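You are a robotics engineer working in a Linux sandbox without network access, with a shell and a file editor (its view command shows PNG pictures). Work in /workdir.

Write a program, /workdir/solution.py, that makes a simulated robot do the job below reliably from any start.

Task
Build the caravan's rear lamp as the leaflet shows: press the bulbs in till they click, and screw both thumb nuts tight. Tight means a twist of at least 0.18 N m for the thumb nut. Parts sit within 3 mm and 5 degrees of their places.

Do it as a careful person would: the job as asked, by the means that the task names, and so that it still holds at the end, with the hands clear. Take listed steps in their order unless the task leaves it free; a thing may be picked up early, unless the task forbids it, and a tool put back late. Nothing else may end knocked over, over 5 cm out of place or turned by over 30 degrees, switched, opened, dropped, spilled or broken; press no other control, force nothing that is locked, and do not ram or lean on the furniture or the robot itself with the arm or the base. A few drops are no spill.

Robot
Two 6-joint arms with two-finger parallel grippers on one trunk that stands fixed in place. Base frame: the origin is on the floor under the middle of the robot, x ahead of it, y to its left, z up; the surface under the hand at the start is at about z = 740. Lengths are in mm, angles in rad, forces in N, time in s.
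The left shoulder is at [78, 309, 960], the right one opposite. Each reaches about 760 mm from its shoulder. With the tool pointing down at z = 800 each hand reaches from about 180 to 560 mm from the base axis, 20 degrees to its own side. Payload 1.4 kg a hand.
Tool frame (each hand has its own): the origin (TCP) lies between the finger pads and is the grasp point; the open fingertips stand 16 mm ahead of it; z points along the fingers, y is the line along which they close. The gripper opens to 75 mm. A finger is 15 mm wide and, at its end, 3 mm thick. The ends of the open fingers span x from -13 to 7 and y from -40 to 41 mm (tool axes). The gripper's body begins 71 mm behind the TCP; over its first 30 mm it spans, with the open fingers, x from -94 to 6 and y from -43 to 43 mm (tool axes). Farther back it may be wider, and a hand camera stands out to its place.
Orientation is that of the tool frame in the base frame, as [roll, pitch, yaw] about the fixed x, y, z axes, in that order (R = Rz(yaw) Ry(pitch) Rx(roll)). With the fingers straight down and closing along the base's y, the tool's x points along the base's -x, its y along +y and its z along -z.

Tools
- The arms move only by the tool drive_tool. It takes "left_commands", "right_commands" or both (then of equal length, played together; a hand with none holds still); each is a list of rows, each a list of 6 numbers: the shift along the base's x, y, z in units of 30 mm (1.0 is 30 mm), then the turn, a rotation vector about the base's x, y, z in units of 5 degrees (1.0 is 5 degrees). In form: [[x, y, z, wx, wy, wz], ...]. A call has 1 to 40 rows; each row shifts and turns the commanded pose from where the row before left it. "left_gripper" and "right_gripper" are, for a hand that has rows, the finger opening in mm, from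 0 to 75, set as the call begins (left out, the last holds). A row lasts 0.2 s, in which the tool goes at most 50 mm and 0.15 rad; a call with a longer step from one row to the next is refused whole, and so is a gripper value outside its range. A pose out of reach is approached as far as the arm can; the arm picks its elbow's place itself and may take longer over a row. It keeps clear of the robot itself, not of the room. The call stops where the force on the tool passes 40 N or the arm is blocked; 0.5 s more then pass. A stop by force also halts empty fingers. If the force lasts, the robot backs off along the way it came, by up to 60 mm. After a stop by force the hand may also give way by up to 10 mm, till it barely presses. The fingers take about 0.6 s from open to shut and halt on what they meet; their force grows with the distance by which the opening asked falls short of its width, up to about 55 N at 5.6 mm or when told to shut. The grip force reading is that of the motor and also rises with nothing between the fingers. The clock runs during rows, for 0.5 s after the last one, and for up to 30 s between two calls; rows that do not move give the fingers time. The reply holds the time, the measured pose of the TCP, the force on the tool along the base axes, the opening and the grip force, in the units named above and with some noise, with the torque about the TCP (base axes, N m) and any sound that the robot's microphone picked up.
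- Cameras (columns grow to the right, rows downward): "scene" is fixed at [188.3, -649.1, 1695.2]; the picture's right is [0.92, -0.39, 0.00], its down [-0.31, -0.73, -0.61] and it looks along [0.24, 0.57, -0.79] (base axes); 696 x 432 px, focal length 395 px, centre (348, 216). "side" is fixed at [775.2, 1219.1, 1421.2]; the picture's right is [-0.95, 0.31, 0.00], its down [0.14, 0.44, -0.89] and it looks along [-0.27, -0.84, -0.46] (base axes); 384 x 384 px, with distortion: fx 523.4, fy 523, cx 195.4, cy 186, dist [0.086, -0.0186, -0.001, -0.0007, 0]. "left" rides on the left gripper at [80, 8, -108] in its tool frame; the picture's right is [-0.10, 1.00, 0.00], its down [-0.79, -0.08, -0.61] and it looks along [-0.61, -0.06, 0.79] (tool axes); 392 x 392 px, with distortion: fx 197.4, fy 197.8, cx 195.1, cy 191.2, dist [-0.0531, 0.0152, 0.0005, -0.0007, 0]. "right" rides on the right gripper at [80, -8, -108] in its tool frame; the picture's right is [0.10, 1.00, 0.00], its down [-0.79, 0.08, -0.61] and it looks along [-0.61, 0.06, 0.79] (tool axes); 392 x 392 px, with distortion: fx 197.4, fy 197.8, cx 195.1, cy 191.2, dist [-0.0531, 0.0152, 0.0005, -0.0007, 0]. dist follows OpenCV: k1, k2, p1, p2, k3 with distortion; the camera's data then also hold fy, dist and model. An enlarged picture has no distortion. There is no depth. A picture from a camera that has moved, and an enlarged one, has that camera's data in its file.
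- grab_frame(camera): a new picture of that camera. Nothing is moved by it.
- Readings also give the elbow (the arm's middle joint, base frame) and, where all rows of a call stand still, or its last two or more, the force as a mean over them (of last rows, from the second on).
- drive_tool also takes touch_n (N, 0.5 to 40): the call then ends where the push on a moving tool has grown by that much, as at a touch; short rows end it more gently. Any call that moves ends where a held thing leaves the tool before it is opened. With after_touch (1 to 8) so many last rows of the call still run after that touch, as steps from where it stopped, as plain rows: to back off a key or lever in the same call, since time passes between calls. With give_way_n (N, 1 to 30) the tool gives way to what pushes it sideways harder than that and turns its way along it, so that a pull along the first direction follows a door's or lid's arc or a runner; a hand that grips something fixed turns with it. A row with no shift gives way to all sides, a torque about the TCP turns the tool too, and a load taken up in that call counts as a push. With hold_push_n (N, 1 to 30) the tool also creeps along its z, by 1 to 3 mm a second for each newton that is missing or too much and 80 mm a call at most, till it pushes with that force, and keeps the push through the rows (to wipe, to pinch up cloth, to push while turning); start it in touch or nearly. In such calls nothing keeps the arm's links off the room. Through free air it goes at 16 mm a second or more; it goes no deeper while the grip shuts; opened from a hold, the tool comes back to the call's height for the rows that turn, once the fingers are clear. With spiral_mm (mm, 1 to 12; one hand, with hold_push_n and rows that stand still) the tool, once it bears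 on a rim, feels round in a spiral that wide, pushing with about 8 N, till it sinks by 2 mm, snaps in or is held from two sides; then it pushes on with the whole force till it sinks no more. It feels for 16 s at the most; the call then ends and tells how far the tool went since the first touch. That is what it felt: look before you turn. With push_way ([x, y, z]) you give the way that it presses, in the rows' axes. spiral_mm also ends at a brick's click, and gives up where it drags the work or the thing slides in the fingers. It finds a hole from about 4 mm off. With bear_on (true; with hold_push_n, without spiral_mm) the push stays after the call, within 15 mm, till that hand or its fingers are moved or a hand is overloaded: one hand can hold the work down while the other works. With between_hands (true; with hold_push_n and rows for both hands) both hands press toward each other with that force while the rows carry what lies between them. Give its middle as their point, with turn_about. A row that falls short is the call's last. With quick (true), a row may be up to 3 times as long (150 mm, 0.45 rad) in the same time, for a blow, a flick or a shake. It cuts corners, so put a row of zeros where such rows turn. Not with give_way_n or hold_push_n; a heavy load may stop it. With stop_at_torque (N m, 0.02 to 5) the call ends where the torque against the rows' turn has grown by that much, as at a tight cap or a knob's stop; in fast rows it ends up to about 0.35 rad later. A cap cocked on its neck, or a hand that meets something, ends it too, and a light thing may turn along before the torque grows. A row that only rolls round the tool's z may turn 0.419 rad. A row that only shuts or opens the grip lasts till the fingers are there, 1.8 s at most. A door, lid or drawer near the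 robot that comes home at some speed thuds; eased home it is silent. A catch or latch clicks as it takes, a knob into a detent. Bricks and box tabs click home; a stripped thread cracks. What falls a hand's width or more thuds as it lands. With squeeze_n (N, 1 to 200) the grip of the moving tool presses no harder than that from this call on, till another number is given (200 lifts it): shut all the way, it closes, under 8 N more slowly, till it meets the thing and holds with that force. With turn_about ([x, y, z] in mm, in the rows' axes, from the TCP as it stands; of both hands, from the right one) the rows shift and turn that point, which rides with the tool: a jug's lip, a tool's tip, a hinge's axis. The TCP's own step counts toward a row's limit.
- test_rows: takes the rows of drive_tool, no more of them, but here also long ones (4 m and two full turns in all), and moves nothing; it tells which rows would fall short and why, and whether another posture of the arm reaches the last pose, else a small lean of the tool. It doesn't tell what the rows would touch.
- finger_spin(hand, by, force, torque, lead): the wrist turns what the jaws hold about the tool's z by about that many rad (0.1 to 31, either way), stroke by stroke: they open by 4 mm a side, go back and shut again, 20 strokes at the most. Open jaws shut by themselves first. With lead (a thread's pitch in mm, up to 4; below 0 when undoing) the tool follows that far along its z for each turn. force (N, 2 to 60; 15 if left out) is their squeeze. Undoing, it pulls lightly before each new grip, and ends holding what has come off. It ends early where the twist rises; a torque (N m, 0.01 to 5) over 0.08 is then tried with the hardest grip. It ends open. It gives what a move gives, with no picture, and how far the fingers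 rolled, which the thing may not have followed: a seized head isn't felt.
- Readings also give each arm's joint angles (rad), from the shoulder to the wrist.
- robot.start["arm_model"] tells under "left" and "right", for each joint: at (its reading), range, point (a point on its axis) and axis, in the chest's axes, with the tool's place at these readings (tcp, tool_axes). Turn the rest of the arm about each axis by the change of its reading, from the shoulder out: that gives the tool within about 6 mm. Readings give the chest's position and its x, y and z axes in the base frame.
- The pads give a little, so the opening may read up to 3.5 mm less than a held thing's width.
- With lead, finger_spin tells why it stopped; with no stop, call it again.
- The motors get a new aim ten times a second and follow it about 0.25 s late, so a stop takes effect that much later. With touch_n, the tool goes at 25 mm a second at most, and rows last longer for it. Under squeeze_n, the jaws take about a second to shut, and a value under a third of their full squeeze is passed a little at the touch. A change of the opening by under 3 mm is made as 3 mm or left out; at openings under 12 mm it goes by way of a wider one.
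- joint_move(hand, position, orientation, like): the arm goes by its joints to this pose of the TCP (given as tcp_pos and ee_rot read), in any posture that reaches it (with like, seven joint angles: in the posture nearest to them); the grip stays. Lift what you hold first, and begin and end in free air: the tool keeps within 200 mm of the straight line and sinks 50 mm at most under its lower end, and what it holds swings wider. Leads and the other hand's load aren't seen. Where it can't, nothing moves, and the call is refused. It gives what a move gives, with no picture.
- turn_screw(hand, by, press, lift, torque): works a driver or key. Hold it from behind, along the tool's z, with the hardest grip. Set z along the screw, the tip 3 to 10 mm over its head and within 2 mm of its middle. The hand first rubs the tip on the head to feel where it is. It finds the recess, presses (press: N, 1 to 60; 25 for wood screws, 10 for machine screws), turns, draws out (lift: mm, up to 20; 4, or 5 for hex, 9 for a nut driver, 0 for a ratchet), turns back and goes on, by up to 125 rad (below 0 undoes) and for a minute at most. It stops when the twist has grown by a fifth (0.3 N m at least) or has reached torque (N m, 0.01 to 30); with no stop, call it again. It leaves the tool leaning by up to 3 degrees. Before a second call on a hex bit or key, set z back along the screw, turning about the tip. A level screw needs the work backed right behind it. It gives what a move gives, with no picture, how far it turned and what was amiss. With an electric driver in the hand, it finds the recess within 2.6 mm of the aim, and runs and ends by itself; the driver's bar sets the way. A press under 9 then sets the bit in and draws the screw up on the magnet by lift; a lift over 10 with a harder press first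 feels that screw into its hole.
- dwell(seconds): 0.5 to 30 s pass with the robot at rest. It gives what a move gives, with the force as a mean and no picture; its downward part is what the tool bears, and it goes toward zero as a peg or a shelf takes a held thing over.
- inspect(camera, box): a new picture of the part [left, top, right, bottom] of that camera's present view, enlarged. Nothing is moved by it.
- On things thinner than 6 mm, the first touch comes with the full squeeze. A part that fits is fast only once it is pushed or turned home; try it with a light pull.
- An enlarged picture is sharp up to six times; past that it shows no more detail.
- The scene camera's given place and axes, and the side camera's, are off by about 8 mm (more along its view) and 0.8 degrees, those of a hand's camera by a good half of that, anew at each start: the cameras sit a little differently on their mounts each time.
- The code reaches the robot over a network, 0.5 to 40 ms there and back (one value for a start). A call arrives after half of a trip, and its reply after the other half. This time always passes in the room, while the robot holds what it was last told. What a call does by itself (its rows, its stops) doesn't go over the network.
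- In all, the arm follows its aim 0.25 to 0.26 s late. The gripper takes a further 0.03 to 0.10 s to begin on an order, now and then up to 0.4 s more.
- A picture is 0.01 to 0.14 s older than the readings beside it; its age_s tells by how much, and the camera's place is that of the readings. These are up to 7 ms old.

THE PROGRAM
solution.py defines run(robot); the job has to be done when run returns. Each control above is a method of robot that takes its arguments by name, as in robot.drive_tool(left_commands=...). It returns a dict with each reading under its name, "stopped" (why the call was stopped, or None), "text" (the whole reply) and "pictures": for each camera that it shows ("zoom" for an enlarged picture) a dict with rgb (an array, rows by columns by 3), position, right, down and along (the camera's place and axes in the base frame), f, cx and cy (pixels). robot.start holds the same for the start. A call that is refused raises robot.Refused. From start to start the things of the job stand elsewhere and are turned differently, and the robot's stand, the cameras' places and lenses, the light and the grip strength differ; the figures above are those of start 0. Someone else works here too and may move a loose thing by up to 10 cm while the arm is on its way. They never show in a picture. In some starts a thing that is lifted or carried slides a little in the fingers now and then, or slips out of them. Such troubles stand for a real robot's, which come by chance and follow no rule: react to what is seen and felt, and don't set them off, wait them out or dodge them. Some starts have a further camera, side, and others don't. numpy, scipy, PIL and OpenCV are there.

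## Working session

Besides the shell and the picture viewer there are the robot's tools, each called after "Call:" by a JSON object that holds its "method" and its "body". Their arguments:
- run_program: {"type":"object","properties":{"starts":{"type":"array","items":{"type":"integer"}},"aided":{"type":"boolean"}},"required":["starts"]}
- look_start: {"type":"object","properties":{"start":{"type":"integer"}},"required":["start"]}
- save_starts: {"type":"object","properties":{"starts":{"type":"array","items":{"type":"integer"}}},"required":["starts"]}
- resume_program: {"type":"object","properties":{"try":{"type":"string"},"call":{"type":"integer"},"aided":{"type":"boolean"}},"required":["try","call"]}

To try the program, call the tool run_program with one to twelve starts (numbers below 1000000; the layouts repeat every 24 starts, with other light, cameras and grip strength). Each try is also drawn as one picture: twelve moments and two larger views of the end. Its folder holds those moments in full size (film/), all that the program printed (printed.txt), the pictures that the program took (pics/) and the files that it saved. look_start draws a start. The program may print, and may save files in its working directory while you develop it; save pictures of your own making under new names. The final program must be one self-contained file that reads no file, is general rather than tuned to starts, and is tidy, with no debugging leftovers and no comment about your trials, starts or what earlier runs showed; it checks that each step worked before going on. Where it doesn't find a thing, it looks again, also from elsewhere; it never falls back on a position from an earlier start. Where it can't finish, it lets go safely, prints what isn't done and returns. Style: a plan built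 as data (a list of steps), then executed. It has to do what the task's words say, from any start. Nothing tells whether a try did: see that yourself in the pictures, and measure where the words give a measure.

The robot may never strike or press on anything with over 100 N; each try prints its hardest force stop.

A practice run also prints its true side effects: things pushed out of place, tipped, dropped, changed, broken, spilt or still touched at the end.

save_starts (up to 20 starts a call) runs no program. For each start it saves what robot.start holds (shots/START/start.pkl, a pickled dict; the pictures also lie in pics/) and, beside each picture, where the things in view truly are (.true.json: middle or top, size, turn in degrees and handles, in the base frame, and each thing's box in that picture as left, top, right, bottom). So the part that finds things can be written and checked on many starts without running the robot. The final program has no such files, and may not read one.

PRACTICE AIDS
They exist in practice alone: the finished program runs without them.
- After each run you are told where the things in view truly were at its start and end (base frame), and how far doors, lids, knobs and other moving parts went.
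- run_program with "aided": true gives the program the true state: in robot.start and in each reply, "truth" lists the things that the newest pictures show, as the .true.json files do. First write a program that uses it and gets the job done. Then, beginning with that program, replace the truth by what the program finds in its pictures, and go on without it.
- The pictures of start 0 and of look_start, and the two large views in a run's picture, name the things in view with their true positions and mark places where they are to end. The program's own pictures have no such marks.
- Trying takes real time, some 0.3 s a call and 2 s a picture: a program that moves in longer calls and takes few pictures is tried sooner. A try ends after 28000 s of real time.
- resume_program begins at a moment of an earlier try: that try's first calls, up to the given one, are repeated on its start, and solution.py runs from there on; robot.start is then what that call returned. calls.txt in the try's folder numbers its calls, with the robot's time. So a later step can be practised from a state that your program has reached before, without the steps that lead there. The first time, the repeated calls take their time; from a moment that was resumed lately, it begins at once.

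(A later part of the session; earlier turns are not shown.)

```bash
cd /workdir; cat src/b_vision.py src/c_shapes.py src/e_room.py src/f_kit.py
```

```text
# ---------------------------------------------------------------- shapes in pictures


class Solid:
    """A convex body, or a flat patch. Its cue names the measure that is higher inside its outline."""

    def __init__(self, points, cue=None, rounding=0.0, weight=1.0, glossy=False):
        self.points, self.cue, self.glossy = np.array(points, float), cue, glossy
        self.rounding, self.weight, self.faces = rounding, weight, None
        if np.linalg.matrix_rank(self.points - self.points[0], 1e-6) == 3:
            self.faces = np.unique(ConvexHull(self.points).equations.round(5), axis=0) - [0, 0, 0, rounding]

    def showing(self, T):
        """The corners that show the body's colour: glossy faces seen at a slant mirror the table instead."""
        if not self.glossy:
            return self.points
        eye = inv(T)[:3, 3]
        facing = self.faces[self.faces @ np.r_[eye, 1] > 0.3 * norm(eye - self.points.mean(0))]
        return self.points[(self.points @ facing[:, :3].T + facing[:, 3] + self.rounding > -0.01).any(1)]

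    def hides(self, T, X):
        """Which of the points X lie behind this body, posed by T; all in a camera's frame."""
        normals = self.faces[:, :3] @ T[:3, :3].T
        closing = X @ normals.T
        with np.errstate(all="ignore"):
            t = (normals @ T[:3, 3] - self.faces[:, 3]) / closing
        enters, leaves = np.where(closing < 0, t, 0).max(1), np.where(closing > 0, t, 9).min(1)
        return (enters < leaves) & (enters < 1 - 1.5 / norm(X, axis=1))


def block(dx, dy, z, at=(0, 0), rounding=0.0, **more):
    z = (z[0] + rounding, z[-1] - rounding)
    return Solid([[at[0] + i * (dx / 2 - rounding), at[1] + j * (dy / 2 - rounding), h]
                  for i in (-1, 1) for j in (-1, 1) for h in z], rounding=rounding, **more)


def rings(profile, at=(0, 0), **more):
    """A turned body from its (diameter, height) pairs."""
    a = np.arange(40) * np.pi / 20
    return Solid([[at[0] + d / 2 * np.cos(t), at[1] + d / 2 * np.sin(t), z] for d, z in profile for t in a], **more)


def drum(d, z, at=(0, 0), **more):
    return rings([(d, h) for h in z], at, **more)


def placed(shape, T):
    return [(solid, T) for solid in shape]


class View:
    """One undistorted picture."""

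    def __init__(self, picture, finest=np.inf):
        rgb = np.asarray(picture["rgb"])
        width = round(rgb.shape[1] * min(1, finest / picture["f"]))
        scale = width / rgb.shape[1]
        self.rgb = cv2.resize(rgb, (width, round(rgb.shape[0] * scale)), interpolation=cv2.INTER_AREA)
        self.f, self.centre = picture["f"] * scale, np.array([picture["cx"], picture["cy"]]) * scale
        self.size = np.array(self.rgb.shape[1::-1])
        self.cues = {}

    def pixels(self, X):
        return X[..., :2] / X[..., 2:] * self.f + self.centre

    def cue(self, name):
        if name not in self.cues:
            r, g, b = cv2.split(cv2.GaussianBlur(self.rgb.astype(np.float32), (0, 0), 0.7))
            self.cues[name] = CUES[name](r, g, b)
        return self.cues[name]

    def corners(self, solid, T):
        """The body's corners in the camera's frame, cut off just before the lens."""
        C = moved(T, solid.showing(T))
        near = C[:, 2] < 15
        if not near.any():
            return C
        a, b = C[near][:, None], C[~near][None]
        return np.vstack([C[~near], (a + (b - a) * (15 - a[..., 2:]) / (b - a)[..., 2:]).reshape(-1, 3)])

    def outline(self, solid, T, step):
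        """Points on the body's outline (camera frame) and their outward normals in the picture."""
        C = self.corners(solid, T)
        if len(C) == 0:
            return np.zeros((0, 3)), np.zeros((0, 2))
        P = self.pixels(C)
        a = cv2.convexHull(P.astype(np.float32), returnPoints=False)[:, 0]
        b = np.roll(a, -1)
        length = norm(P[b] - P[a], axis=1)
        run = np.r_[0, np.cumsum(length)]
        t = np.arange(step / 2, run[-1], step)
        k = np.searchsorted(run, t) - 1
        u, a, b = (t - run[k]) / length[k], a[k], b[k]
        u = u * C[a, 2] / ((1 - u) * C[b, 2] + u * C[a, 2])
        X = C[a] + (C[b] - C[a]) * u[:, None]
        n = (P[b] - P[a])[:, ::-1] * [1, -1] / length[k, None]
        N = np.c_[n, -(n * X[:, :2]).sum(1) / X[:, 2]]
        X = X + solid.rounding * N / norm(N, axis=1)[:, None]
        p = self.pixels(X)
        inside = ((p > 3) & (p < self.size - 3)).all(1)
        return X[inside], n[inside]

    def edges(self, shape, T, screens, step=5):
        """The unhidden outline of each of the shape's bodies that has a cue."""
        bodies = [(b, B) for b, B in placed(shape, T) + screens if b.faces is not None]
        bounds = [self.bounds(b, B) for b, B in bodies]
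        for solid in shape:
            if solid.cue:
                X, n = self.outline(solid, T, step)
                p, shown = self.pixels(X), np.ones(len(X), bool)
                for (body, B), (low, high) in zip(bodies, bounds):
                    near = shown & ((p > low) & (p < high)).all(1)
                    if body is not solid and near.any():
                        shown[near] = ~body.hides(B, X[near])
                if shown.any():
                    yield solid, X[shown], n[shown]

    def bounds(self, solid, T):
        C = self.corners(solid, T)
        if len(C) == 0:
            return np.inf, -np.inf
        p, pad = self.pixels(C), 2 * solid.rounding * self.f / C[:, 2].min()
        return p.min(0) - pad, p.max(0) + pad

    def mask(self, bodies, grow=0):
        mask = np.zeros(self.rgb.shape[:2], np.uint8)
        for solid, T in bodies:
            C = self.corners(solid, T)
            if len(C):
                hull = cv2.convexHull((self.pixels(C) * 4 - 2).astype(np.int32))
                cv2.fillConvexPoly(mask, hull, 1, shift=2)
                rim = int(2 * (grow + solid.rounding * self.f / C[:, 2].mean()))
                if rim:
                    cv2.polylines(mask, [hull], True, 1, rim, shift=2)
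        return mask > 0

    def feel(self, cue, p, n, reach):
        """How far along n from the pixels p the cue drops most sharply, and by how much."""
        s = np.arange(-reach - 1, reach + 1.01, 0.5)
        side = np.array([-1.5, 0, 1.5])[:, None, None] * n[:, ::-1] * [-1, 1]
        q = ((p + side)[:, :, None] + n[:, None] * s[:, None] - 0.5).astype(np.float32).reshape(-1, len(s), 2)
        profile = cv2.remap(self.cue(cue), q, None, cv2.INTER_LINEAR, borderMode=cv2.BORDER_REPLICATE)
        profile = profile.reshape(3, len(p), len(s), -1).mean(0)
        drop = profile[:, :-2] - profile[:, 2:]
        drop = drop[..., 0] if drop.shape[2] == 1 else norm(drop, axis=2)
        peak = (drop[:, 1:-1] >= drop[:, :-2]) & (drop[:, 1:-1] > drop[:, 2:])
        merit = peak * np.sqrt(np.maximum(drop[:, 1:-1], 0)) * np.exp(-0.5 * (s[2:-2] / reach) ** 2)
        i, j = np.arange(len(p)), merit.argmax(1) + 1
        a, b, c = drop[i, j - 1], drop[i, j], drop[i, j + 1]
        return s[j + 1] + 0.25 * (a - c) / np.minimum(a - 2 * b + c, -1e-6), b * (merit.max(1) > 0)


CUES = {
    "dark": lambda r, g, b: -(r + g + b) / 3,
    "light": lambda r, g, b: (r + g + b) / 3,
    "slate": lambda r, g, b: b - r - g / 2,
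    "brass": lambda r, g, b: r - b,
    "grey": lambda r, g, b: 130 * np.log((b + 8) / (r + 8)),
    "warm": lambda r, g, b: 80 * np.log((r + 8) / (b + 8)),
    "red": lambda r, g, b: 80 * np.log((r + 8) / (g + 8)),
    "any": lambda r, g, b: cv2.merge([(r + g + b) / 4, r - g, g - b]),
}


@dataclass
class Fit:
    T: np.ndarray        # the thing in the camera's frame
    info: np.ndarray     # what the edges tell about its six-vector
    share: float         # share of the outline that lies on an edge
    count: int           # outline points looked at


def spread(tilt, yaw, level, height):
    """Covariance of a pose from its uncertainties in degrees and mm."""
    return np.diag(np.square([tilt * DEG, tilt * DEG, yaw * DEG, level, level, height]))


def carried(doubt, T):
    """The same covariance for a frame that lies at T in the old one."""
    A = slopes(lambda x: log(inv(T) @ exp(x) @ T), np.zeros(6))
    return A @ doubt @ A.T


def fit(views, shape, guess, doubt, screens=(), reach=8, start=None):
    """Shift a shape, posed in the camera's frame, till its outline lies on the pictures' edges.

    Beside the pose it solves for how far all edges seem swollen, so that blur does not pass for nearness."""
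    T, prior = guess if start is None else start, np.diag([0.0] * 6 + [10.0])
    prior[:6, :6] = inv(doubt)
    finest = max(view.f for view in views)
    for span in [s for s in (24, 24, 16, 16, 12, 12, 8, 8, 5, 5, 3, 3, 2, 2) if s <= reach]:
        rows = [np.zeros((0, 10))]
        for view in views:
            width = max(2, round(span * view.f / finest))
            for solid, X, n in view.edges(shape, T, list(screens), 5 if span <= 3 else 8):
                miss, contrast = view.feel(solid.cue, view.pixels(X), n, width)
                N = view.f * np.c_[n, -(n * X[:, :2]).sum(1) / X[:, 2]] / X[:, 2:] @ T[:3, :3]
                rows.append(np.c_[np.cross(moved(inv(T), X), N), N, view.f / X[:, 2] * (span <= 3), miss,
                                  np.clip((contrast - 1) / 3, 0, 1), np.full(len(X), solid.weight)])
        rows = np.vstack(rows)
        J, miss, sharp, weight = rows[:, :7], rows[:, 7], rows[:, 8], rows[:, 9]
        x, drift = np.zeros(7), np.r_[log(inv(guess) @ T), 0]
        for scale in (1.0, 0.7, 0.5, 0.35, 0.35):
            w = sharp * weight / (1 + ((miss - J @ x) / (span * scale)) ** 2) ** 2
            info = (J.T * w) @ J
            x = np.linalg.solve(info + prior, (J.T * w) @ miss - prior @ drift)
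        T = T @ exp(x[:6])
    share = (weight * sharp * (abs(miss - J @ x) < 1.1)).sum() / max(weight.sum(), 1e-9)
    return Fit(T, info[:6, :6] - np.outer(info[:6, 6], info[6, :6]) / (info[6, 6] + prior[6, 6]), share, len(miss))


def seek(views, shape, guess, doubt, screens, good, tries=20):
    """The same from scattered first guesses, till one of them is good."""
    best = None
    for attempt in range(tries):
        start = guess @ exp(RANDOM.multivariate_normal(np.zeros(6), doubt) * (attempt > 0))
        found = fit(views, shape, guess, doubt, screens, 12, start)
        if best is None or found.share * np.sqrt(found.count) > best.share * np.sqrt(best.count):
            best = found
        if best.share > good:
            break
    return best


# ---------------------------------------------------------------- the kit and the gripper

SOCKETS = (93.0, 31.0, -31.0, -93.0)     # along the lamp, from its left end
STUDS = (160.0, -160.0)
DECK, PAD_TOP, SOCKET_TOP, STUD_TOP = 20.0, 25.0, 38.0, 50.0

LAMP = [block(95.7, 363.6, (0, 19.3), rounding=3.2, cue="slate", weight=0.4)]
for y in SOCKETS:
    LAMP += [block(49.9, 49.9, (19.6, 24.3), (0, y), rounding=1.5, cue="dark"),
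             drum(18.8, (25, 37.8), (0, y), rounding=0.75, cue="brass", weight=0.7)]
for y in STUDS:
    LAMP += [drum(24, (DECK, 23), (0, y), cue="dark"), drum(5.8, (36, STUD_TOP), (0, y), cue="light", weight=0.5)]
    LAMP += [block(15.7, 21.4, (0, 3), (x, y * 15 / 16), cue="dark", weight=0.4) for x in (-53.8, 53.8)]

GRIPPER_BODY = Solid(list(itertools.product((-94, 9), (-70, 70), (-60, -110))))


def gripper(opening):
    """Bodies that cover the gripper in its own camera's view, in the tool's frame."""
    tip = [(x, y, 17.5) for x in (-13, 5) for y in (-1, 4)]
    shank = [(x, y, -22) for x in (-25, 8) for y in (-1, 10)]
    root = [(x, y, z) for x, z in ((9, -42), (9, -70), (-90, -70)) for y in (-1, 31)]
    return [GRIPPER_BODY] + [Solid([(x, s * (opening / 2 + y), z) for x, y, z in piece])
                             for s in (-1, 1) for piece in (tip + shank, shank + root)]


# ---------------------------------------------------------------- room to move


def skin(solids, step):
    """Points about a step apart all over these bodies."""
    corners, filling = [], []
    for solid in solids:
        hull = ConvexHull(solid.points)
        corners.append(solid.points[hull.vertices])
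        for triangle in solid.points[hull.simplices]:
            n = int(2 * norm(triangle - np.roll(triangle, 1, 0), axis=1).max() / step) + 1
            filling.append(np.array([(i, j, n - i - j) for i in range(n + 1) for j in range(n + 1 - i)]) @ triangle / n)
    kept = np.zeros((0, 3))
    for points, gap in ((np.vstack(corners), min(step / 2, 4)), (np.vstack(filling), step)):
        for p in points:
            if not (norm(kept - p, axis=1) < gap).any():
                kept = np.vstack([kept, p])
    return kept


def lump(dx, dy, z, at=(0, 0), corner=0.0):
    """An upright box with round corners, as an obstacle: middle, half sizes, corner radius."""
    return np.array([*at, (z[0] + z[1]) / 2]), np.array([dx, dy, z[1] - z[0]]) / 2, corner


def distance(X, middle, half, corner):
    q = abs(X - middle) - half + [corner, corner, 0]
    x, y, z = q[..., 0], q[..., 1], q[..., 2]
    flat = np.hypot(np.maximum(x, 0), np.maximum(y, 0)) + np.minimum(np.maximum(x, y), 0) - corner
    return np.hypot(np.maximum(flat, 0), np.maximum(z, 0)) + np.minimum(np.maximum(flat, z), 0)


def clearance(poses, points, things, enough=40.0):
    """For each pose, how far the points that ride on it stay from the things."""
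    X = moved(poses, points)
    gap = np.full(len(poses), enough)
    low, high = X.min(1), X.max(1)
    for thing in things:
        for middle, half, corner in thing.kind.lumps:
            centre, reach = moved(thing.T, middle), abs(thing.T[:3, :3]) @ half + enough
            near = ((low < centre + reach) & (high > centre - reach)).all(1)
            if near.any():
                gap[near] = np.minimum(gap[near], distance(moved(inv(thing.T), X[near]), middle, half, corner).min(1))
    return gap


def headroom(poses, points):
    return moved(poses, points)[..., 2].min(-1) - TABLE


FINGERTIPS = np.array([-2.5, 0, 16])
FINGER = skin([Solid([(x, y, z) for z, xs, thick in ((16, (-10, 5), 3), (-22, (-23, 7), 9)) for x in xs for y in (0, thick)])], 8)
KNUCKLE = skin([Solid([(x, y, z) for z, xs, thick in ((-22, (-23, 7), 9), (-70, (-88, 7), 14)) for x in xs for y in (0, thick)])], 16)
PALM = skin([block(100, 86, (-101, -71), (-44, 0)), drum(70, (-190, -101), (-44, 0))], 25)
EYE = skin([block(26, 26, (-121, -95), (80, 0)), block(70, 8, (-116, -108), (30, 0))], 14)


def hand_points(hand, opening):
    finger = np.vstack([FINGER, KNUCKLE]) + [0, opening / 2, 0]
    return np.vstack([finger, finger * [1, -1, 1], PALM, EYE + [0, -8 * SIDE[hand], 0]])


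# ---------------------------------------------------------------- the kit


@dataclass(eq=False)
class Kind:
    name: str
    number: int
    shape: list          # what the cameras see
    lumps: list          # what the hands keep clear of
    tint: str            # its colour against the table
    level: float         # the height at which that colour is sought
    period: float        # the turn about the vertical after which it looks much the same (degrees; 0: any)
    rest: np.ndarray = field(default_factory=pose)      # how it lies on the table


@dataclass(eq=False)
class Thing:
    kind: Kind
    T: np.ndarray
    fitted: bool = False


def lens_kind(colour, number, cue, tint):
    shape = [block(55.6, 55.6, (0, 57.6), rounding=2.6, cue=cue, glossy=True)]
    shape += [block(55, 4, (0, 3.8), (0, y), cue=cue) for y in (-29.8, 29.8)]
    return Kind(colour + " lens", number, shape, [lump(56, 56, (0, 58)), lump(56, 64, (0, 4))], tint, 32, 90)


BASE = Kind("lamp base", 1, LAMP, [lump(96, 364, (0, DECK)), lump(50, 236, (0, PAD_TOP))]
            + [lump(20, 20, (0, SOCKET_TOP), (0, y), 10) for y in SOCKETS]
            + [lump(14, 14, (0, STUD_TOP), (0, y), 7) for y in STUDS], "dark", DECK, 180)
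LEAFLET = Kind("leaflet", 1, [block(110, 420, (-1, 0), (55, 0), cue="grey"), block(225, 424, (-1, 4), (212, 0))],
               [lump(325, 420, (-150, 0), (162, 0))], "pale", 12, 360, pose(R=turn(1, -55 * DEG)))
FRAME = Kind("frame", 1, [block(258, 6.6, (0.2, 11.1), (0, y), cue="dark") for y in (-32.2, 32.2)]
             + [block(7.5, 70, (0.2, 11.1), (x, 0), cue="dark") for x in (-125.2, 125.2)]
             + [block(55, 35.5, (0, 11.2), (x, 0), cue="dark") for x in (-149.4, 149.4)],
             [lump(259, 72, (0, 12)), lump(356, 36, (0, 12))], "dark", 6, 180)
HOLDER = Kind("bulb holder", 1, [block(43.6, 135.5, (0, 15.6), cue="dark")], [lump(44, 136, (0, 16))], "dark", 8, 180)
ORANGE, RED = lens_kind("orange", 1, "red", "orange"), lens_kind("red", 2, "red", "red")
WHITE = lens_kind("white", 1, "grey", "pale")
LENS_BODY = [block(56, 56, (0, 58))]
REFLECTOR = Kind("reflector", 4, [drum(45.3, (22.2,), cue="grey"), drum(45, (0, 21))],
                 [lump(46, 46, (0, 22), corner=23)], "pale", 22, 0)
NUT = Kind("thumb nut", 2, [rings([(27.8, 5.4), (27.8, 14.9), (25.8, 16)], cue="warm"),
                            drum(17.4, (0, 5.4), cue="warm", weight=0.5), drum(6.9, (16,), cue="dark")],
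           [lump(28, 28, (0, 16), corner=14)], "brass", 11, 0)
GLASS = 33.5         # the middle of a bulb's glass, above its foot
BULB = Kind("bulb", 4, [rings([(15, 19.9), (24.5, 28.1), (24.9, GLASS), (24.2, 38.1), (13.5, 44.2), (8, 45.4)], cue="grey"),
                        drum(14.8, (0, 19.9), cue="grey")],
            [lump(25, 25, (21, 46), corner=12.5), lump(15, 15, (0, 21), corner=7.5)], "pale", 11, 360,
            pose([0, 0, 12.6], turn(1, 81 * DEG)) @ pose([0, 0, -GLASS]))
LOOSE = (LEAFLET, FRAME, HOLDER, RED, ORANGE, WHITE, REFLECTOR, NUT, BULB)
STAND = Thing(Kind("robot's stand", 1, [block(400, 1200, (0, 160))], [lump(400, 1200, (0, 160))], "dark", 0, 0),
              on_table(-40, 0))
UNSEEN = Thing(Kind("table before it is looked over", 1, [], [lump(2000, 2000, (0, 60)), lump(600, 2000, (0, 280), (1000, 0))],
                    "dark", 0, 0), on_table(0, 0))
```

```bash
cd /workdir; cat src/g_finding.py src/h_grasps.py src/i_bench.py
```

```text
# ---------------------------------------------------------------- finding things on the table

CELL = 2.5
XS, YS = np.arange(190, 880, CELL), np.arange(-680, 680, CELL)


class Shot:
    """Pictures taken from one place, with the colours in them told against the table's wood."""

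    def __init__(self, arm, views):
        self.views, self.camera, self.gripper = views, arm.camera(), arm.screens()
        self.plans = {}
        table = placed([block(640, 1300, (-1, 0), (540, 0))], inv(self.camera) @ on_table(0, 0))
        wood = np.vstack([v.rgb[v.mask(table) & ~v.mask(self.gripper, 8)] for v in views] + [[(150, 130, 105)]])
        wood = wood[wood[:, 2] < 0.9 * wood[:, 0]] + 8.0
        self.wood = np.exp(np.median(np.log(wood), 0))

    def screens(self, things):
        return self.gripper + [b for thing in things for b in placed(thing.kind.shape, inv(self.camera) @ thing.T)]

    def tint(self, view, name):
        """From -1 to 1: how clearly each pixel has this colour."""
        r, g, b = cv2.split(np.log((cv2.GaussianBlur(view.rgb.astype(np.float32), (0, 0), 1) + 8) / self.wood))
        dark, red, blue = (-0.55 - np.maximum(r, g)) / 0.15, r - g, b - g
        tests = {"dark": [dark, (blue - red) / 0.04], "pale": [-dark, (blue - red - 0.06) / 0.04],
                 "red": [(red - 0.25) / 0.1, (blue + 0.15) / 0.08], "orange": [(red - 0.2) / 0.1, -(blue + 0.15) / 0.08],
                 "brass": [(-0.25 - blue) / 0.1, (0.32 - red) / 0.08]}
        return np.clip(np.min(tests[name], 0), -1, 1).astype(np.float32)

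    def votes(self, kind, things):
        """The kind's colour on a plan of the table, and how much each cell of it counts."""
        X = moved(inv(self.camera), np.stack([*np.meshgrid(XS, YS, indexing="ij"),
                                              np.full((len(XS), len(YS)), TABLE + kind.level)], -1).reshape(-1, 3))
        X = X.reshape(len(XS), len(YS), 3)
        total, weight, screens = 0, 0, self.screens(things)
        for view in self.views:
            p = np.where(X[..., 2:] > 10, view.pixels(X) - 0.5, -9).astype(np.float32)
            shown = cv2.remap((~view.mask(screens, 3) & ~view.mask(self.gripper, 8)).astype(np.float32), p, None, cv2.INTER_NEAREST)
            shown *= np.minimum(1, (400 / norm(X, axis=2)) ** 3)
            total, weight = total + shown * cv2.remap(self.tint(view, kind.tint), p, None, cv2.INTER_LINEAR), weight + shown
        return total, weight


def footprint(kind, yaw):
    """Weights on the plan: up where the thing covers the table, down on a band round it."""
    T = pose(R=turn(2, yaw)) @ kind.rest
    half = int(max(norm(moved(T, solid.points)[:, :2], axis=1).max() for solid in kind.shape) / CELL) + 8
    inside, behind = np.zeros((2, 2 * half + 1, 2 * half + 1), np.uint8)
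    for solid in kind.shape:
        hull = cv2.convexHull((8 * (moved(T, solid.points)[:, 1::-1] / CELL + half)).astype(np.int32))
        cv2.fillConvexPoly(inside if solid.cue else behind, hull, 1, shift=3)
    band = (cv2.distanceTransform(1 - inside, cv2.DIST_L2, 3) < 6) & (inside + behind == 0)
    return (inside / inside.sum() - band / band.sum()).astype(np.float32) / 2


def likely_places(shots, kind, things, yaws=None):
    """Where the plan looks most like this kind, best first: score and pose on the table."""
    total, weight = np.sum([shot.votes(kind, things) for shot in shots], 0)
    plan = np.where(weight > 0.05, total / np.maximum(weight, 0.05), -0.3).astype(np.float32)
    if yaws is None:
        yaws = np.arange(0, max(kind.period, 1), 3 if kind is FRAME else 15) * DEG
    scores = np.array([cv2.filter2D(plan, -1, footprint(kind, yaw), borderType=cv2.BORDER_REPLICATE) for yaw in yaws])
    best = scores.max(0)
    while best.max() > 0.2:
        i, j = np.unravel_index(best.argmax(), best.shape)
        yield best[i, j], on_table(XS[i], YS[j], yaws[scores[:, i, j].argmax()])
        best[max(i - 8, 0):i + 9, max(j - 8, 0):j + 9] = 0


def settle_on(shot, kind, places, things, level=8, yaw=10):
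    """The best fit of a thing lying on the table, from these first guesses."""
    screens, doubt = shot.screens(things), carried(spread(0.3, yaw, level, 0.7), kind.rest)
    fits = [fit(shot.views, kind.shape, inv(shot.camera) @ T @ kind.rest, doubt, screens, 12) for T in places]
    best = max(fits, key=lambda f: f.share)
    T = shot.camera @ best.T @ inv(kind.rest)
    return on_table(*T[:2, 3], yaw_of(T)), best


def in_sight(shot, kind, T, things):
    """The share of the thing that the shot should show, and how clearly that part has its colour."""
    body, screens = placed([s for s in kind.shape if s.cue], inv(shot.camera) @ T), shot.screens(things)
    shown, colour, whole = 0, 0, 1
    for view in shot.views:
        mask = view.mask(body) & ~view.mask(screens, 2)
        if mask.sum() > shown:
            shown, colour = mask.sum(), shot.tint(view, kind.tint)[mask].mean()
            points = np.vstack([view.corners(solid, B) for solid, B in body])
            whole = max(view.mask(body).sum(), shown)
            p = view.pixels(points)
            whole /= max(((p > 0) & (p < view.size)).all(1).mean(), 0.05)
    return shown / whole, colour, shown


def lens_turn(shot, kind, T, things):
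    """The lens's place turned so that its flanges lie where they are seen, and how clearly."""
    screens, merits = shot.screens(things), []
    for quarter in (0, 1):
        C, hits = inv(shot.camera) @ T @ pose(R=turn(2, quarter * np.pi / 2)), 0
        for view in shot.views:
            flanges = view.mask(placed(kind.shape[1:], C)) & ~view.mask(screens + placed(LENS_BODY, C), 1)
            hits += shot.tint(view, kind.tint)[flanges].sum() * (C[2, 3] / view.f) ** 2
        merits.append(hits)
    return T @ pose(R=turn(2, np.argmax(merits) * np.pi / 2)), abs(merits[0] - merits[1])


def confirm(shots, kind, T, things):
    """The thing of this kind near the place T, if the clearest shots bear it out."""
    sights = [in_sight(shot, kind, T @ kind.rest, things) for shot in shots]
    order = np.argsort([-share ** 4 * np.sqrt(pixels) for share, _, pixels in sights])
    turns = range(0, 90, 15) if kind.period == 90 else [0]
    best, most = None, 0.0
    for shot in [shots[i] for i in order[:3] if sights[i][0] > 0.3]:
        place, found = settle_on(shot, kind, [T @ pose(R=turn(2, a * DEG)) for a in turns], things)
        colour = in_sight(shot, kind, place @ kind.rest, things)[1]
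        if colour > 0.5 and found.share > 0.4 and colour * found.share > most and found.count > 10:
            best, most = place, colour * found.share
        if most > 0.6:
            break
    if best is None:
        return None
    if kind.period == 90:
        best = max((lens_turn(shot, kind, best, things) for shot in shots), key=lambda answer: answer[1])[0]
    return Thing(kind, best @ kind.rest)


def find_things(shots, things):
    """Add to the list whatever of the kit is missing from it and shows in these shots."""
    for kind in LOOSE:
        yaws = np.arange(-12, 13, 2) * DEG if kind is LEAFLET else None
        for _ in range(kind.number - sum(thing.kind is kind for thing in things)):
            places = itertools.islice(likely_places(shots, kind, things, yaws), 6)
            found = (confirm(shots, kind, T, things) for score, T in places if score > 0.35)
            thing = next((thing for thing in found if thing and stands_free(thing, things)), None)
            if thing is None:
                break
            things.append(thing)


def stands_free(thing, things):
    cores = np.array([middle for middle, _, _ in thing.kind.lumps[:1]])
    return thing.kind is LEAFLET or clearance(thing.T[None], cores, [t for t in things if t.kind is not FRAME])[0] > 6


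# ---------------------------------------------------------------- choosing grasps


@dataclass(eq=False)
class Grip:
    """A family of tool poses in a part's frame, which differ in lean and in depth."""
    poses: np.ndarray
    cost: np.ndarray
    spins: np.ndarray    # turns of the part that leave the grip as it is
    width: float
    opening: float
    squeeze: float
    fits: bool = True    # whether the part can be fitted to the lamp from this grip


def grip_on(middles, leans, depths, spins, width, opening, squeeze, fits=True, price=0.0):
    """Middles are poses whose y is the closing line; the part's middle lies depth beyond the TCP."""
    choices = list(itertools.product(middles, leans, depths))
    poses = [middle @ pose(R=leaning(0, lean * DEG)) @ pose([2, 0, -depth]) for middle, lean, depth in choices]
    cost = [price + abs(lean) / 150 + (depth - min(depths)) / 40 for _, lean, depth in choices]
    return Grip(np.array(poses), np.array(cost), pose(R=turn(2, np.array(spins) * DEG)), width, opening, squeeze, fits)


def middle(x=0.0, z=0.0, yaw=0.0):
    return pose([x, 0, z], turn(2, yaw * DEG))


ROUND, HALF = range(0, 360, 10), (0, 180)
LEANS = range(-20, 55, 4)
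LENS_GRIPS = [grip_on([middle(0, 38, yaw) for yaw in (0, 90)], LEANS, (0,), HALF, 56, 75, 25)]
GRIPS = {
    REFLECTOR: [grip_on([middle(0, 12)], LEANS, (5, 8, 11), ROUND, 46, 64, 25)],
    NUT: [grip_on([middle(0, 11)], LEANS, (7, 10), ROUND, 28, 46, 30)],
    BULB: [grip_on([middle(0, GLASS)], range(-135, 136, 3), (6, 8, 10), ROUND, 25, 43, 30)],
    FRAME: [grip_on([middle(x, 7) for x in (-40, -20, 0, 20, 40)], range(-12, 30, 4), (11,), HALF, 71.5, 75, 55),
            grip_on([middle(149.5, z, yaw) for yaw in (-90, 90) for z in (7, 9, 11)], LEANS, (12,), HALF, 57, 73, 55, fits=False)],
    RED: LENS_GRIPS, ORANGE: LENS_GRIPS, WHITE: LENS_GRIPS,
}
UPRIGHT = grip_on([middle(0, GLASS)], range(0, 25, 4), (6, 8, 10), ROUND, 25, 43, 35)
BAD = -9.0


def rate(arm, grip, T, things, lift):
    """For a part at T, the merit of each of the grip's poses at its best spin, and the poses so spun."""
    spun = grip.spins[:, None] @ grip.poses
    tools, merit = T @ spun, np.full(spun.shape[:2], BAD)
    slack = arm.slack(tools)
    able = (slack > 0.02) & (tools[..., 2, 2] < -0.4)
    able[able] = arm.slack(raised(tools[able], lift)) > 0
    points = hand_points(arm.hand, grip.opening)
    tips = points[:, 2] > -30
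    able[able] = (headroom(tools[able], points[tips]) > 1.2) & (headroom(tools[able], points[~tips]) > 5)
    if able.any():
        room = np.minimum(clearance(tools[able], points, things, 20.0), headroom(tools[able], points[~tips]))
        merit[able] = np.where(room > 2.5, np.sqrt(abs(room) / 20) + np.sqrt(np.minimum(slack[able], 0.4) / 0.4), BAD)
    best = merit.argmax(0), np.arange(len(grip.poses))
    return merit[best] - grip.cost, spun[best]


@dataclass
class Move:
    """Take a part by the tool pose take (in its frame) and set it down at place, where that pose is put."""
    merit: float
    arm: Arm
    grip: Grip
    take: np.ndarray
    put: np.ndarray
    place: np.ndarray


def ratings(arms, kind, T, things, lift=25):
    return {(arm, grip): rate(arm, grip, T, things, lift) for arm in arms for grip in GRIPS[kind]}


def best_move(here, there, place):
    moves = []
    for (arm, grip), (merit, puts) in there.items():
        both = np.minimum(here[arm, grip][0], merit) + 0.2 * (here[arm, grip][0] + merit)
        k = both.argmax()
        moves.append(Move(both[k], arm, grip, here[arm, grip][1][k], puts[k], place))
    return max(moves, key=lambda move: move.merit)


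def free_places(kind, things, count):
    """Random places on the table with room for this kind of part."""
    n = 40 * count
    places = pose(np.c_[RANDOM.uniform(260, 620, n), RANDOM.uniform(-480, 480, n), np.full(n, TABLE)],
                  turn(2, RANDOM.uniform(0, 2 * np.pi, n))) @ kind.rest
    return places[clearance(places, outside(kind), things) > 22][:count]


@functools.cache
def outside(kind):
    return skin([block(2 * half[0], 2 * half[1], (at[2] - half[2], at[2] + half[2]), at[:2]) if not corner
                 else drum(2 * corner, (at[2] - half[2], at[2] + half[2]), at[:2]) for at, half, corner in kind.lumps], 14)


def next_move(arms, thing, goal, things, lift):
    """The move to the goal, or else the first of two by way of a place on the table; None if there is neither."""
    others = [t for t in things if t is not thing]
    here = ratings(arms, thing.kind, thing.T, others)
    there = {key: value for key, value in ratings(arms, thing.kind, goal, others, lift).items() if key[1].fits}
    best = best_move(here, there, goal)
    most, ceiling = best.merit, min(best_move(here, here, None).merit, best_move(there, there, None).merit)
    for tried, place in enumerate(free_places(thing.kind, others, 200)):
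        if ceiling < 0 or most > ceiling - (0.6 if tried < 40 else 1.2) and most > 0:
            break
        via = ratings(arms, thing.kind, place, others)
        first = best_move(here, via, place)
        merit = min(first.merit, best_move(via, there, goal).merit) - 0.3
        if merit > most:
            best, most = first, merit
    return best if most > -1 else None


# ---------------------------------------------------------------- the bench: what is where, and getting about

PARK = (-35, 8)
SURVEY = ((40, 24), (45, 4), (5, 24), (5, 4), (-30, 24), PARK)      # swing toward the middle and lean (degrees)


def posture(hand, swing, lean):
    return np.array([SIDE[hand] * swing * DEG, 0.25, 1.45, np.pi - lean * DEG - 1.7, 0, 0])


class Bench:
    def __init__(self, robot):
        self.robot, self.calibration = robot, Calibration(robot)
        self.arms = list(self.calibration.arms.values())
        self.lamp = Thing(BASE, self.calibration.lamp(), fitted=True)
        self.things = [self.lamp, STAND, UNSEEN]
        self.out = None                      # the arm that is away from its parking place

    def others(self, *but):
        held = [arm.load for arm in self.arms]
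        return [thing for thing in self.things if thing not in held and thing not in but]

    # -- moving

    def room(self, arm, poses):
        """How far hand and load stay from everything at these poses of the tool."""
        points = hand_points(arm.hand, arm.value("opening"))
        if arm.load:
            points = np.vstack([points, moved(arm.hold, outside(arm.load.kind))])
        return np.minimum(clearance(poses, points, self.others()), headroom(poses, points))

    def travel(self, arm, T, opening=None):
        """Go to T through free air, the other arm parked."""
        if self.out not in (None, arm):
            self.park(self.out)
        self.out = arm
        start = arm.tool()
        enough = min(30, *self.room(arm, np.array([start, T]))) - 3
        routes = []
        for rise, fall in ((0, 0), (50, 0), (0, 50), (50, 50), (110, 50), (50, 110), (110, 110), (180, 180)):
            stops = [arm.joints(arm.above(P, up) if up else P) for P, up in ((start, 0), (start, rise), (T, fall), (T, 0))]
            room = self.room(arm, arm.tool(np.vstack([np.linspace(a, b, 24) for a, b in zip(stops, stops[1:])])))
            routes.append((room.min(), stops))
            if room.min() >= enough and room[26:46].min() >= enough + 2:
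                break
        room, stops = routes[-1] if routes[-1][0] >= enough else max(routes, key=lambda route: route[0])
        note("travel", len(routes), room, enough)
        arm.sweep([np.clip(q, LOW, HIGH) for q in stops[1:]], grip=opening)

    def park(self, arm):
        self.out = arm
        self.travel(arm, arm.tool(posture(arm.hand, *PARK)), None if arm.load else 75)
        self.out = None

    def viewpoints(self, arm, targets, ahead, count):
        """Free poses, as unlike as can be, that have one of the targets this far ahead of the fingers."""
        n, draw = 3000, RANDOM.uniform
        P = targets[RANDOM.integers(len(targets), size=n)]
        way = P - waist(arm.hand)
        R = (leaning(np.arctan2(way[:, 1], way[:, 0]), draw(-15, 45, n) * DEG)
             @ turn(0, draw(-40, 40, n) * DEG) @ turn(2, draw(-100, 100, n) * DEG))
        offset = np.c_[draw(-0.1, 0.5, n), draw(-0.2, 0.2, n), np.ones(n)] * draw(*ahead, (n, 1))
        T = pose(P - (R @ offset[..., None])[..., 0], R)
        T = T[arm.slack(T) > 0.1]
        T = T[self.room(arm, T) >= 40]
        Q, chosen = arm.joints(T) * [1, 1, 1, 1, 1, 0.5], [0]
        while len(chosen) < min(count, len(T)):
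            chosen.append(np.min([norm(Q - Q[k], axis=1) for k in chosen], 0).argmax())
        return T[chosen[:len(T)]]

    # -- looking

    def shoot(self, arm):
        arm.rest()
        w, h = arm.frame.size
        return Shot(arm, [arm.picture([left, 0, left + 0.55 * w, 0.55 * h]) for left in (0, 0.45 * w)])

    def screens(self, arm, *but):
        """All that may stand before the arm's camera."""
        eye = inv(arm.camera())
        bodies = arm.screens() + [b for thing in self.others(*but) for b in placed(thing.kind.shape, eye @ thing.T)]
        if arm.load and arm.load not in but:
            bodies += placed(arm.load.kind.shape, inv(arm.lens()) @ arm.hold)
        return bodies

    def sight_lamp(self, arm, spans=((-185, 0), (0, 185)), guess=None):
        """Measure the lamp from where the arm is and learn from it. Returns its pose as seen, or None."""
        arm.rest()
        T, H, scatter = self.calibration.linear(arm, self.calibration.state)
        doubt = 4 * (H @ self.calibration.cover @ H.T + scatter)
        if guess is not None:
            T, doubt = inv(arm.camera()) @ guess, spread(2, 2, 10, 15)
        screens = self.screens(arm, self.lamp)
        if np.trace(doubt[3:, 3:]) > 60:
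            T = seek([arm.picture()], LAMP, T, doubt, screens, 0.8, 30).T
        views = [arm.close_up(moved(T, [[x, y, DECK] for x in (-50, 50) for y in span]), 5) for span in spans]
        found = fit(views, LAMP, T, doubt + spread(0.3, 0.3, 1, 1), screens, 8)
        note("lamp", arm.hand, found.share, found.count, (arm.camera() @ found.T)[:3, 3] - self.lamp.T[:3, 3], show=(views, LAMP, found.T, screens))
        if found.share < 0.62 or found.count < 80:
            return None
        self.calibration.learn(arm, found.T, found.info)
        shift = self.calibration.lamp() @ inv(self.lamp.T)
        for thing in self.things:
            if thing.fitted:
                thing.T = shift @ thing.T
        return arm.camera() @ found.T

    def calibrate(self):
        """Find the lamp, and from many sights of it the errors of both arms."""
        for arm in self.arms:
            arm.sweep([posture(arm.hand, *PARK)], grip=75)
        for arm in self.arms:
            sights = 0
            for swing, lean in SURVEY[:4] + ((25, 30), (55, 20)):
                arm.sweep([posture(arm.hand, swing, lean)])
                if sights:
                    sights += self.sight_lamp(arm) is not None
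                    if sights == 3:
                        break
                    continue
                for _, guess in itertools.islice(likely_places([self.shoot(arm)], BASE, [], np.arange(-20, 21, 2) * DEG), 2):
                    if arm is self.arms[0]:
                        self.calibration.state[:3] = *guess[:2, 3], yaw_of(guess)
                    sights = int(self.sight_lamp(arm, guess=guess) is not None)
                    if sights:
                        break
            if not sights:
                raise Trouble(f"the {arm.hand} camera does not find the lamp's base")
            self.out = arm
            for T in self.viewpoints(arm, moved(self.lamp.T, [[0, y, DECK] for y in SOCKETS]), (110, 220), 9):
                self.travel(arm, T)
                self.sight_lamp(arm)
            self.park(arm)

    def survey(self, arms=None, complete=True):
        shots = []
        for arm in arms or self.arms:
            for swing, lean in SURVEY:
                self.travel(arm, arm.tool(posture(arm.hand, swing, lean)), 75)
                shots.append(self.shoot(arm))
        self.things = [thing for thing in self.things if thing.fitted or thing is STAND]
        find_things(shots, self.things)
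        note("survey", [k.name for k in LOOSE if sum(t.kind is k for t in self.things) < k.number])

    def look_at(self, arm, thing):
        """Measure a thing on the table from close by. Returns whether it is there."""
        kind = thing.kind
        arm.rest()
        view = arm.close_up(moved(inv(arm.camera()) @ thing.T, outside(kind)), 18)
        screens, doubt = self.screens(arm, thing), carried(spread(0.2, 8, 5, 0.4), kind.rest)
        found = seek([view], kind.shape, inv(arm.camera()) @ thing.T, doubt, screens, 0.7, 8)
        T = arm.camera() @ found.T @ inv(kind.rest)
        note("look", kind.name, found.share, found.count, (arm.camera() @ found.T)[:3, 3] - thing.T[:3, 3], show=([view], kind.shape, found.T, screens))
        if found.share < 0.4 or found.count < 12:
            return False
        thing.T = on_table(*T[:2, 3], yaw_of(T)) @ kind.rest
        return True

    def look_at_load(self, arm):
        """Measure how the load sits in the fingers. Returns whether it was made out."""
        kind, guess = arm.load.kind, inv(arm.lens()) @ arm.hold
        view = arm.close_up(moved(guess, outside(kind)), 12)
        screens = self.screens(arm, *self.things)
        doubt = carried(np.diag(np.square([0.7 * DEG, 2 * DEG, 0.7 * DEG, 1, 0.5, 1])), arm.hold)
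        found = seek([view], kind.shape, guess, doubt, screens, 0.7, 5)
        change = log(arm.lens() @ found.T @ inv(arm.hold))
        note("load", kind.name, found.share, found.count, change[:3] / DEG, change[3:], show=([view], kind.shape, found.T, screens))
        if found.share < 0.4:
            return False
        arm.hold = arm.lens() @ found.T
        return True
```

```bash
cd /workdir; cat src/j_hands.py src/k_job.py; cat solution.py; tools/lg 025_start0 | tail -30
```

```text
# ---------------------------------------------------------------- taking, setting down and fitting

NUT_OPENING = 43
TIGHT = 0.40         # N m as read: the 0.18 asked for, the joints' friction and a margin


def reach_round(arm, T, snug):
    """Bring the open fingers down round a part. Returns whether they got there."""
    if snug:
        arm.poise(raised(T, 10), FINGERTIPS, 7)
        arm.land(T, FINGERTIPS, 10, 0)
    else:
        arm.line(raised(T, 2), step=8)
        arm.settle(T, 1.3, 4)
    miss = moved(arm.tool(), FINGERTIPS) - moved(T, FINGERTIPS)
    note("reached", miss)
    return miss[2] < 4 and norm(miss) < 6


def pick(bench, thing, move):
    """Take the thing. Returns False, with the thing's place corrected, if it lies too far from where it was thought."""
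    arm, grip, thought = move.arm, move.grip, thing.T
    hover = arm.above(thought @ move.take, 60)
    bench.travel(arm, hover, grip.opening)
    if not bench.look_at(arm, thing):
        raise Trouble(f"the {thing.kind.name} is not where it was")
    if thing.kind.period == 0:
        thing.T = pose(thing.T[:3, 3], thought[:3, :3])
    change = log(inv(thought) @ thing.T)
    if norm(change[3:]) > 7 or norm(change[:3]) > 7 * DEG:
        return False
    T = thing.T @ move.take
    arm.line(arm.above(T, 30))
    if not reach_round(arm, T, snug=grip.opening - grip.width < 6):
        arm.relax()
        arm.line(arm.above(T, 40), step=8)
        return False
    before = arm.tool()
    arm.grip(0, squeeze_n=grip.squeeze)
    note("gripped", arm.value("opening"), arm.value("grip_force"), log(inv(before) @ arm.tool())[3:])
    if not grip.width - 4.5 < arm.value("opening") < grip.width + 3:
        raise Trouble(f"the fingers closed to {arm.value('opening')} mm on the {thing.kind.name}")
    error = log(inv(T) @ arm.tool())
    arm.load, arm.hold = thing, inv(move.take @ exp(error * [0, 1, 0, 1, 0, 1]))
    arm.line(raised(T, 20), step=8)
    arm.line(arm.above(T, 60))
    bench.look_at_load(arm)
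    return True


def withdraw(arm, opening):
    """Stop pushing, open the fingers and lift them clear."""
    arm.relax()
    T = arm.tool()
    if arm.load:
        arm.load.T, arm.load = T @ arm.hold, None
    arm.grip(opening)
    arm.line(raised(T, 22), step=6)
    arm.line(arm.above(T, 65))


def tool_for(arm, place, put):
    """The tool pose that brings the load, as it really sits, to the place; spun like the planned pose put."""
    spin = yaw_of(put @ arm.hold)
    if arm.load.kind.period not in (0, 360):
        spin = np.round(spin / np.pi) * np.pi
    return place @ pose(R=turn(2, spin)) @ inv(arm.hold)


def set_down(bench, move):
    arm, thing = move.arm, move.arm.load
    bench.travel(arm, arm.above(tool_for(arm, move.place, move.put), 40))
    bench.look_at_load(arm)
    T = tool_for(arm, move.place, move.put)
    arm.line(raised(T, 8), step=8)
    arm.lower(T, (0, 0, 0), 0, 1.5)
    note("set down", (arm.tool() - T)[:3, 3])
    withdraw(arm, move.grip.opening)
    flat = thing.T @ inv(thing.kind.rest)
    thing.T = on_table(*flat[:2, 3], yaw_of(flat)) @ thing.kind.rest


def fetch(bench, things, goal, lift):
    """Get one of the things into a grip that can fit it at the goal, by way of other places on the table if need be."""
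    for _ in range(8):
        moves = ((thing, next_move(bench.arms, thing, goal, bench.things, lift)) for thing in things)
        thing, move = next(((thing, move) for thing, move in moves if move), (None, None))
        if move is None:
            break
        things = [thing]
        note("move", thing.kind.name, thing.T[:3, 3], move.merit, move.arm.hand, move.place is goal, move.place[:3, 3],
             np.degrees(np.arccos(-(thing.T @ move.take)[2, 2])), np.degrees(np.arccos(-(move.place @ move.put)[2, 2])))
        if pick(bench, thing, move):
            if move.place is goal:
                return move
            set_down(bench, move)
    raise Trouble("no part is found that can be taken to its place")


def insert(bench, move, seat, lift, rim, depth=0.0, force=3.0):
    """Put the load into its seat on the lamp, or depth short of it; it may catch on an edge rim higher up.

    Returns the tool's pose for the load at its seat."""
    arm, y = move.arm, seat[1, 3]
    lamp = bench.lamp.T
    T = tool_for(arm, lamp @ seat, move.put)
    bench.travel(arm, arm.above(T, lift + 18))
    arm.line(raised(T, lift), step=8)
    for attempt in range(10):
        bench.look_at_load(arm)
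        foot = arm.hold[:3, 3]
        arm.poise(raised(tool_for(arm, lamp @ seat, move.put), rim), foot, 7)
        seen = bench.sight_lamp(arm, ((y - 70, y + 70), (-185, 185)))
        lamp = bench.lamp.T if seen is None else seen
        T = tool_for(arm, lamp @ seat, move.put)
        arm.heard = None
        miss = arm.land(raised(T, depth), foot, rim - depth, force, attempt)
        note("INSERT", attempt, miss, arm.value("force"), (arm.commanded() - arm.motors()) * 1e3)
        if miss[2] < 2.5:
            return T
        arm.relax()
        arm.line(raised(T, min(lift, rim + 12)), step=6)
    raise Trouble(f"the {arm.load.kind.name} does not go into its seat")


def press_home(arm, T, foot):
    """Press harder and harder, as far as the joints allow, till a click is heard. Returns whether it was."""
    for force in range(6, 37, 3):
        q = arm.bearing(T, force, foot)
        if abs(q - arm.joints(T)).max() > 0.2 or arm.drive([q] * 2, may_stop=True) or arm.heard:
            break
    note("pushed", force, moved(arm.tool(), foot) - moved(T, foot), arm.value("force"), arm.heard)
    arm.relax()
    return bool(arm.heard)


def press_from_above(bench, bulb):
    """Take a bulb that stands in its socket with upright fingers and press it home. Returns whether it clicked."""
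    options = [(arm, *rate(arm, UPRIGHT, bulb.T, bench.others(bulb), 25)) for arm in bench.arms]
    arm, merit, tools = max(options, key=lambda option: option[1].max())
    T = bulb.T @ tools[merit.argmax()]
    bench.travel(arm, arm.above(T, 45), UPRIGHT.opening)
    arm.line(arm.above(T, 25))
    clicked = False
    if reach_round(arm, T, snug=False):
        arm.grip(0, squeeze_n=UPRIGHT.squeeze)
        arm.heard = None
        clicked = press_home(arm, arm.tool(), moved(inv(T), bulb.T[:3, 3]))
    withdraw(arm, UPRIGHT.opening)
    return clicked


def strokes(bench, nut):
    """The arm and the tool poses, clockwise round the stud, of the longest stroke that there is room for."""
    spins, best = pose(R=turn(2, np.arange(0, -720, -4) * DEG)), (0, None, None)
    for arm, lean in itertools.product(bench.arms, range(0, 31, 5)):
        tools = nut.T @ spins @ middle(0, 14) @ pose(R=leaning(0, lean * DEG)) @ pose([2, 0, -9])
        free = (arm.slack(raised(tools, 6)) > 0.06) & (abs(arm.joints(tools)[:, 5]) < 1.7)
        free[free] = clearance(tools[free], hand_points(arm.hand, NUT_OPENING), bench.others(nut)) > 2
        for able, run in itertools.groupby(range(len(free)), free.__getitem__):
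            run = list(run)
            if able and len(run) - lean / 2 > best[0]:
                best = len(run) - lean / 2, arm, tools[run]
    if best[0] < 3:
        raise Trouble("no hand has room to turn the thumb nut")
    note("strokes", best[1].hand, len(best[2]) * 4, np.degrees(np.arccos(-best[2][0, 2, 2])))
    return best[1:]


def twist(arm, tools, force=0.0, **options):
    """Lead the tool through these poses. Returns whether it was stopped."""
    q = arm.joints(tools)
    push = [arm.bearing(T, force, FINGERTIPS) for T in tools[1:]]
    return arm.drive(push + LAG * np.tanh(np.diff(q, axis=0) / 0.002), **options)


def screw_down(bench, nut):
    """Turn the nut stroke by stroke, in small steps wherever it resists, till the twist read is enough."""
    arm, tools = strokes(bench, nut)
    at, last, torques = len(tools) // 2, len(tools) - 1, [0.0]
    bench.travel(arm, arm.above(tools[at], 45), NUT_OPENING)
    arm.line(arm.above(tools[at], 22))
    if not reach_round(arm, tools[at], snug=False):
        raise Trouble("the fingers do not get round the thumb nut")
    for _ in range(10 * 90 // last + 2):
        twist(arm, tools[np.linspace(at, 0, at // 4 + 2).astype(int)], quick=True)
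        arm.grip(0, squeeze_n=45)
        if abs(arm.value("opening") - 27) > 3:
            raise Trouble(f"the fingers closed to {arm.value('opening')} mm on the thumb nut")
        at, checking = 0, 0
        while at < last:
            if checking or max(torques[-2:]) > 0.2:
                twist(arm, tools[at:at + 2])
                at, checking = at + 1, max(checking - 1, 0)
            elif twist(arm, tools[np.linspace(at, last, (last - at) // 2 + 2).astype(int)], 1.5, stop_at_torque=0.22, may_stop=True):
                at, checking = max(at, norm((tools - arm.tool())[:, :3, :3], axis=(1, 2)).argmin()), 2
            else:
                at = last
            torques.append(arm.value("ft_torque")[2])
            if not checking and min(torques[-2:]) > 0.8 * TIGHT and np.mean(torques[-2:]) > TIGHT:
                note("TIGHT", torques[-10:], arm.heard)
                withdraw(arm, NUT_OPENING)
                return
        note("stroke", len(torques), torques[-3:], arm.value("force"), arm.value("opening"), (arm.tool() - tools[at])[:3, 3], arm.heard)
        arm.relax()
        arm.grip(NUT_OPENING)
    raise Trouble("the thumb nut turns without getting tight")


# ---------------------------------------------------------------- the job


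@dataclass
class Step:
    words: str
    kind: Kind
    seat: np.ndarray     # the part's place on the lamp
    lift: float          # how high over its seat the part is free of the rest
    rim: float           # how high over its seat it may catch on an edge
    short: float = 0.0   # how far short of its seat it may come to rest before it is fastened
    fasten: object = None
    part: Thing = None


def click_in(bench, step, arm, T):
    clicked = press_home(arm, T, arm.hold[:3, 3])
    leave(bench, step, arm)
    if not clicked and not press_from_above(bench, step.part):
        raise Trouble("the bulb does not click")


def screw_tight(bench, step, arm, T):
    leave(bench, step, arm)
    screw_down(bench, step.part)


def leave(bench, step, arm, T=None):
    step.part = arm.load
    withdraw(arm, min(arm.value("opening") + 17, 75))
    step.part.T, step.part.fitted = bench.lamp.T @ step.seat, True
    arm.rest()
    note("left", step.words, keep=(arm, step.part, bench))


def across(y, z):
    return pose([0, y, z], turn(2, np.pi / 2))


PLAN = ([Step(f"reflector {i + 1} over its socket", REFLECTOR, pose([0, y, PAD_TOP]), 25, 13) for i, y in enumerate(SOCKETS)]
        + [Step(f"bulb {i + 1} pressed in", BULB, pose([0, y, PAD_TOP]), 28, 13, 6, click_in) for i, y in enumerate(SOCKETS)]
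        + [Step(f"{kind.name} over bulb {i + 1}", kind, across(y, DECK), 66, 27)
           for i, (y, kind) in enumerate(zip(SOCKETS, (ORANGE, RED, WHITE, RED)))]
        + [Step("frame over the lenses", FRAME, across(0, 24), 64, 54)]
        + [Step(f"thumb nut {i + 1} screwed tight", NUT, pose([0, y, 36]), 26, 14, 6, screw_tight) for i, y in enumerate(STUDS)])


def carry_out(bench, step):
    loose = [thing for thing in bench.things if thing.kind is step.kind and not thing.fitted]
    move = fetch(bench, sorted(loose, key=lambda thing: -thing.T[1, 3]), bench.lamp.T @ step.seat, step.lift)
    T = insert(bench, move, step.seat, step.lift, step.rim, step.short)
    (step.fasten or leave)(bench, step, move.arm, T)


def recover(bench):
    """Put down whatever is held, get clear and look the table over anew."""
    for arm in bench.arms:
        if arm is bench.out:
            withdraw(arm, 75)
    bench.survey()


def work(bench, steps):
    for step in steps:
        for attempt in range(3):
            try:
                carry_out(bench, step)
                break
            except Trouble as trouble:
                note("TROUBLE", step.words, trouble)
                recover(bench)
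        else:
            raise Trouble(step.words)
        note("CHECK", bench, PLAN.index(step) + 1)
    bench.park(bench.out)


import sys,pickle; sys.path.insert(0,'/workdir/dev')
import harness as H
from built import *
def run(robot):
    note=H.note; spy=H.begin(robot); bench,_=H.load('009_start0',167)
    for a in bench.arms: a.bias=np.zeros(6); a.reply=robot.start; a.relax()
    arm=bench.arms[1]; p=np.array([620,620.,740]); w=p-waist('left'); hd=np.arctan2(w[1],w[0])
    for lean,roll in ((62,0),(66,35),(66,-35),(68,90)):
        T=lambda z: pose(p+[0,0,z],leaning(hd,lean*DEG)@turn(2,roll*DEG))
        bench.travel(arm,T(70),30); arm.line(T(50)); arm.settle(T(50),tries=1)
        arm.lower(T(5),(0,0,0),0,2); t=arm.tool(); P=hand_points('left',30); z=moved(t,P)[:,2]-TABLE
        note('RES',lean,roll,'tcp',t[2,3]-TABLE,'lean',np.degrees(np.arccos(-t[2,2])),'cam',arm.camera()[2,3]-TABLE,'lowest',z.min(),P[z.argmin()],arm.value('force'))
        arm.relax(); arm.line(T(70))
```

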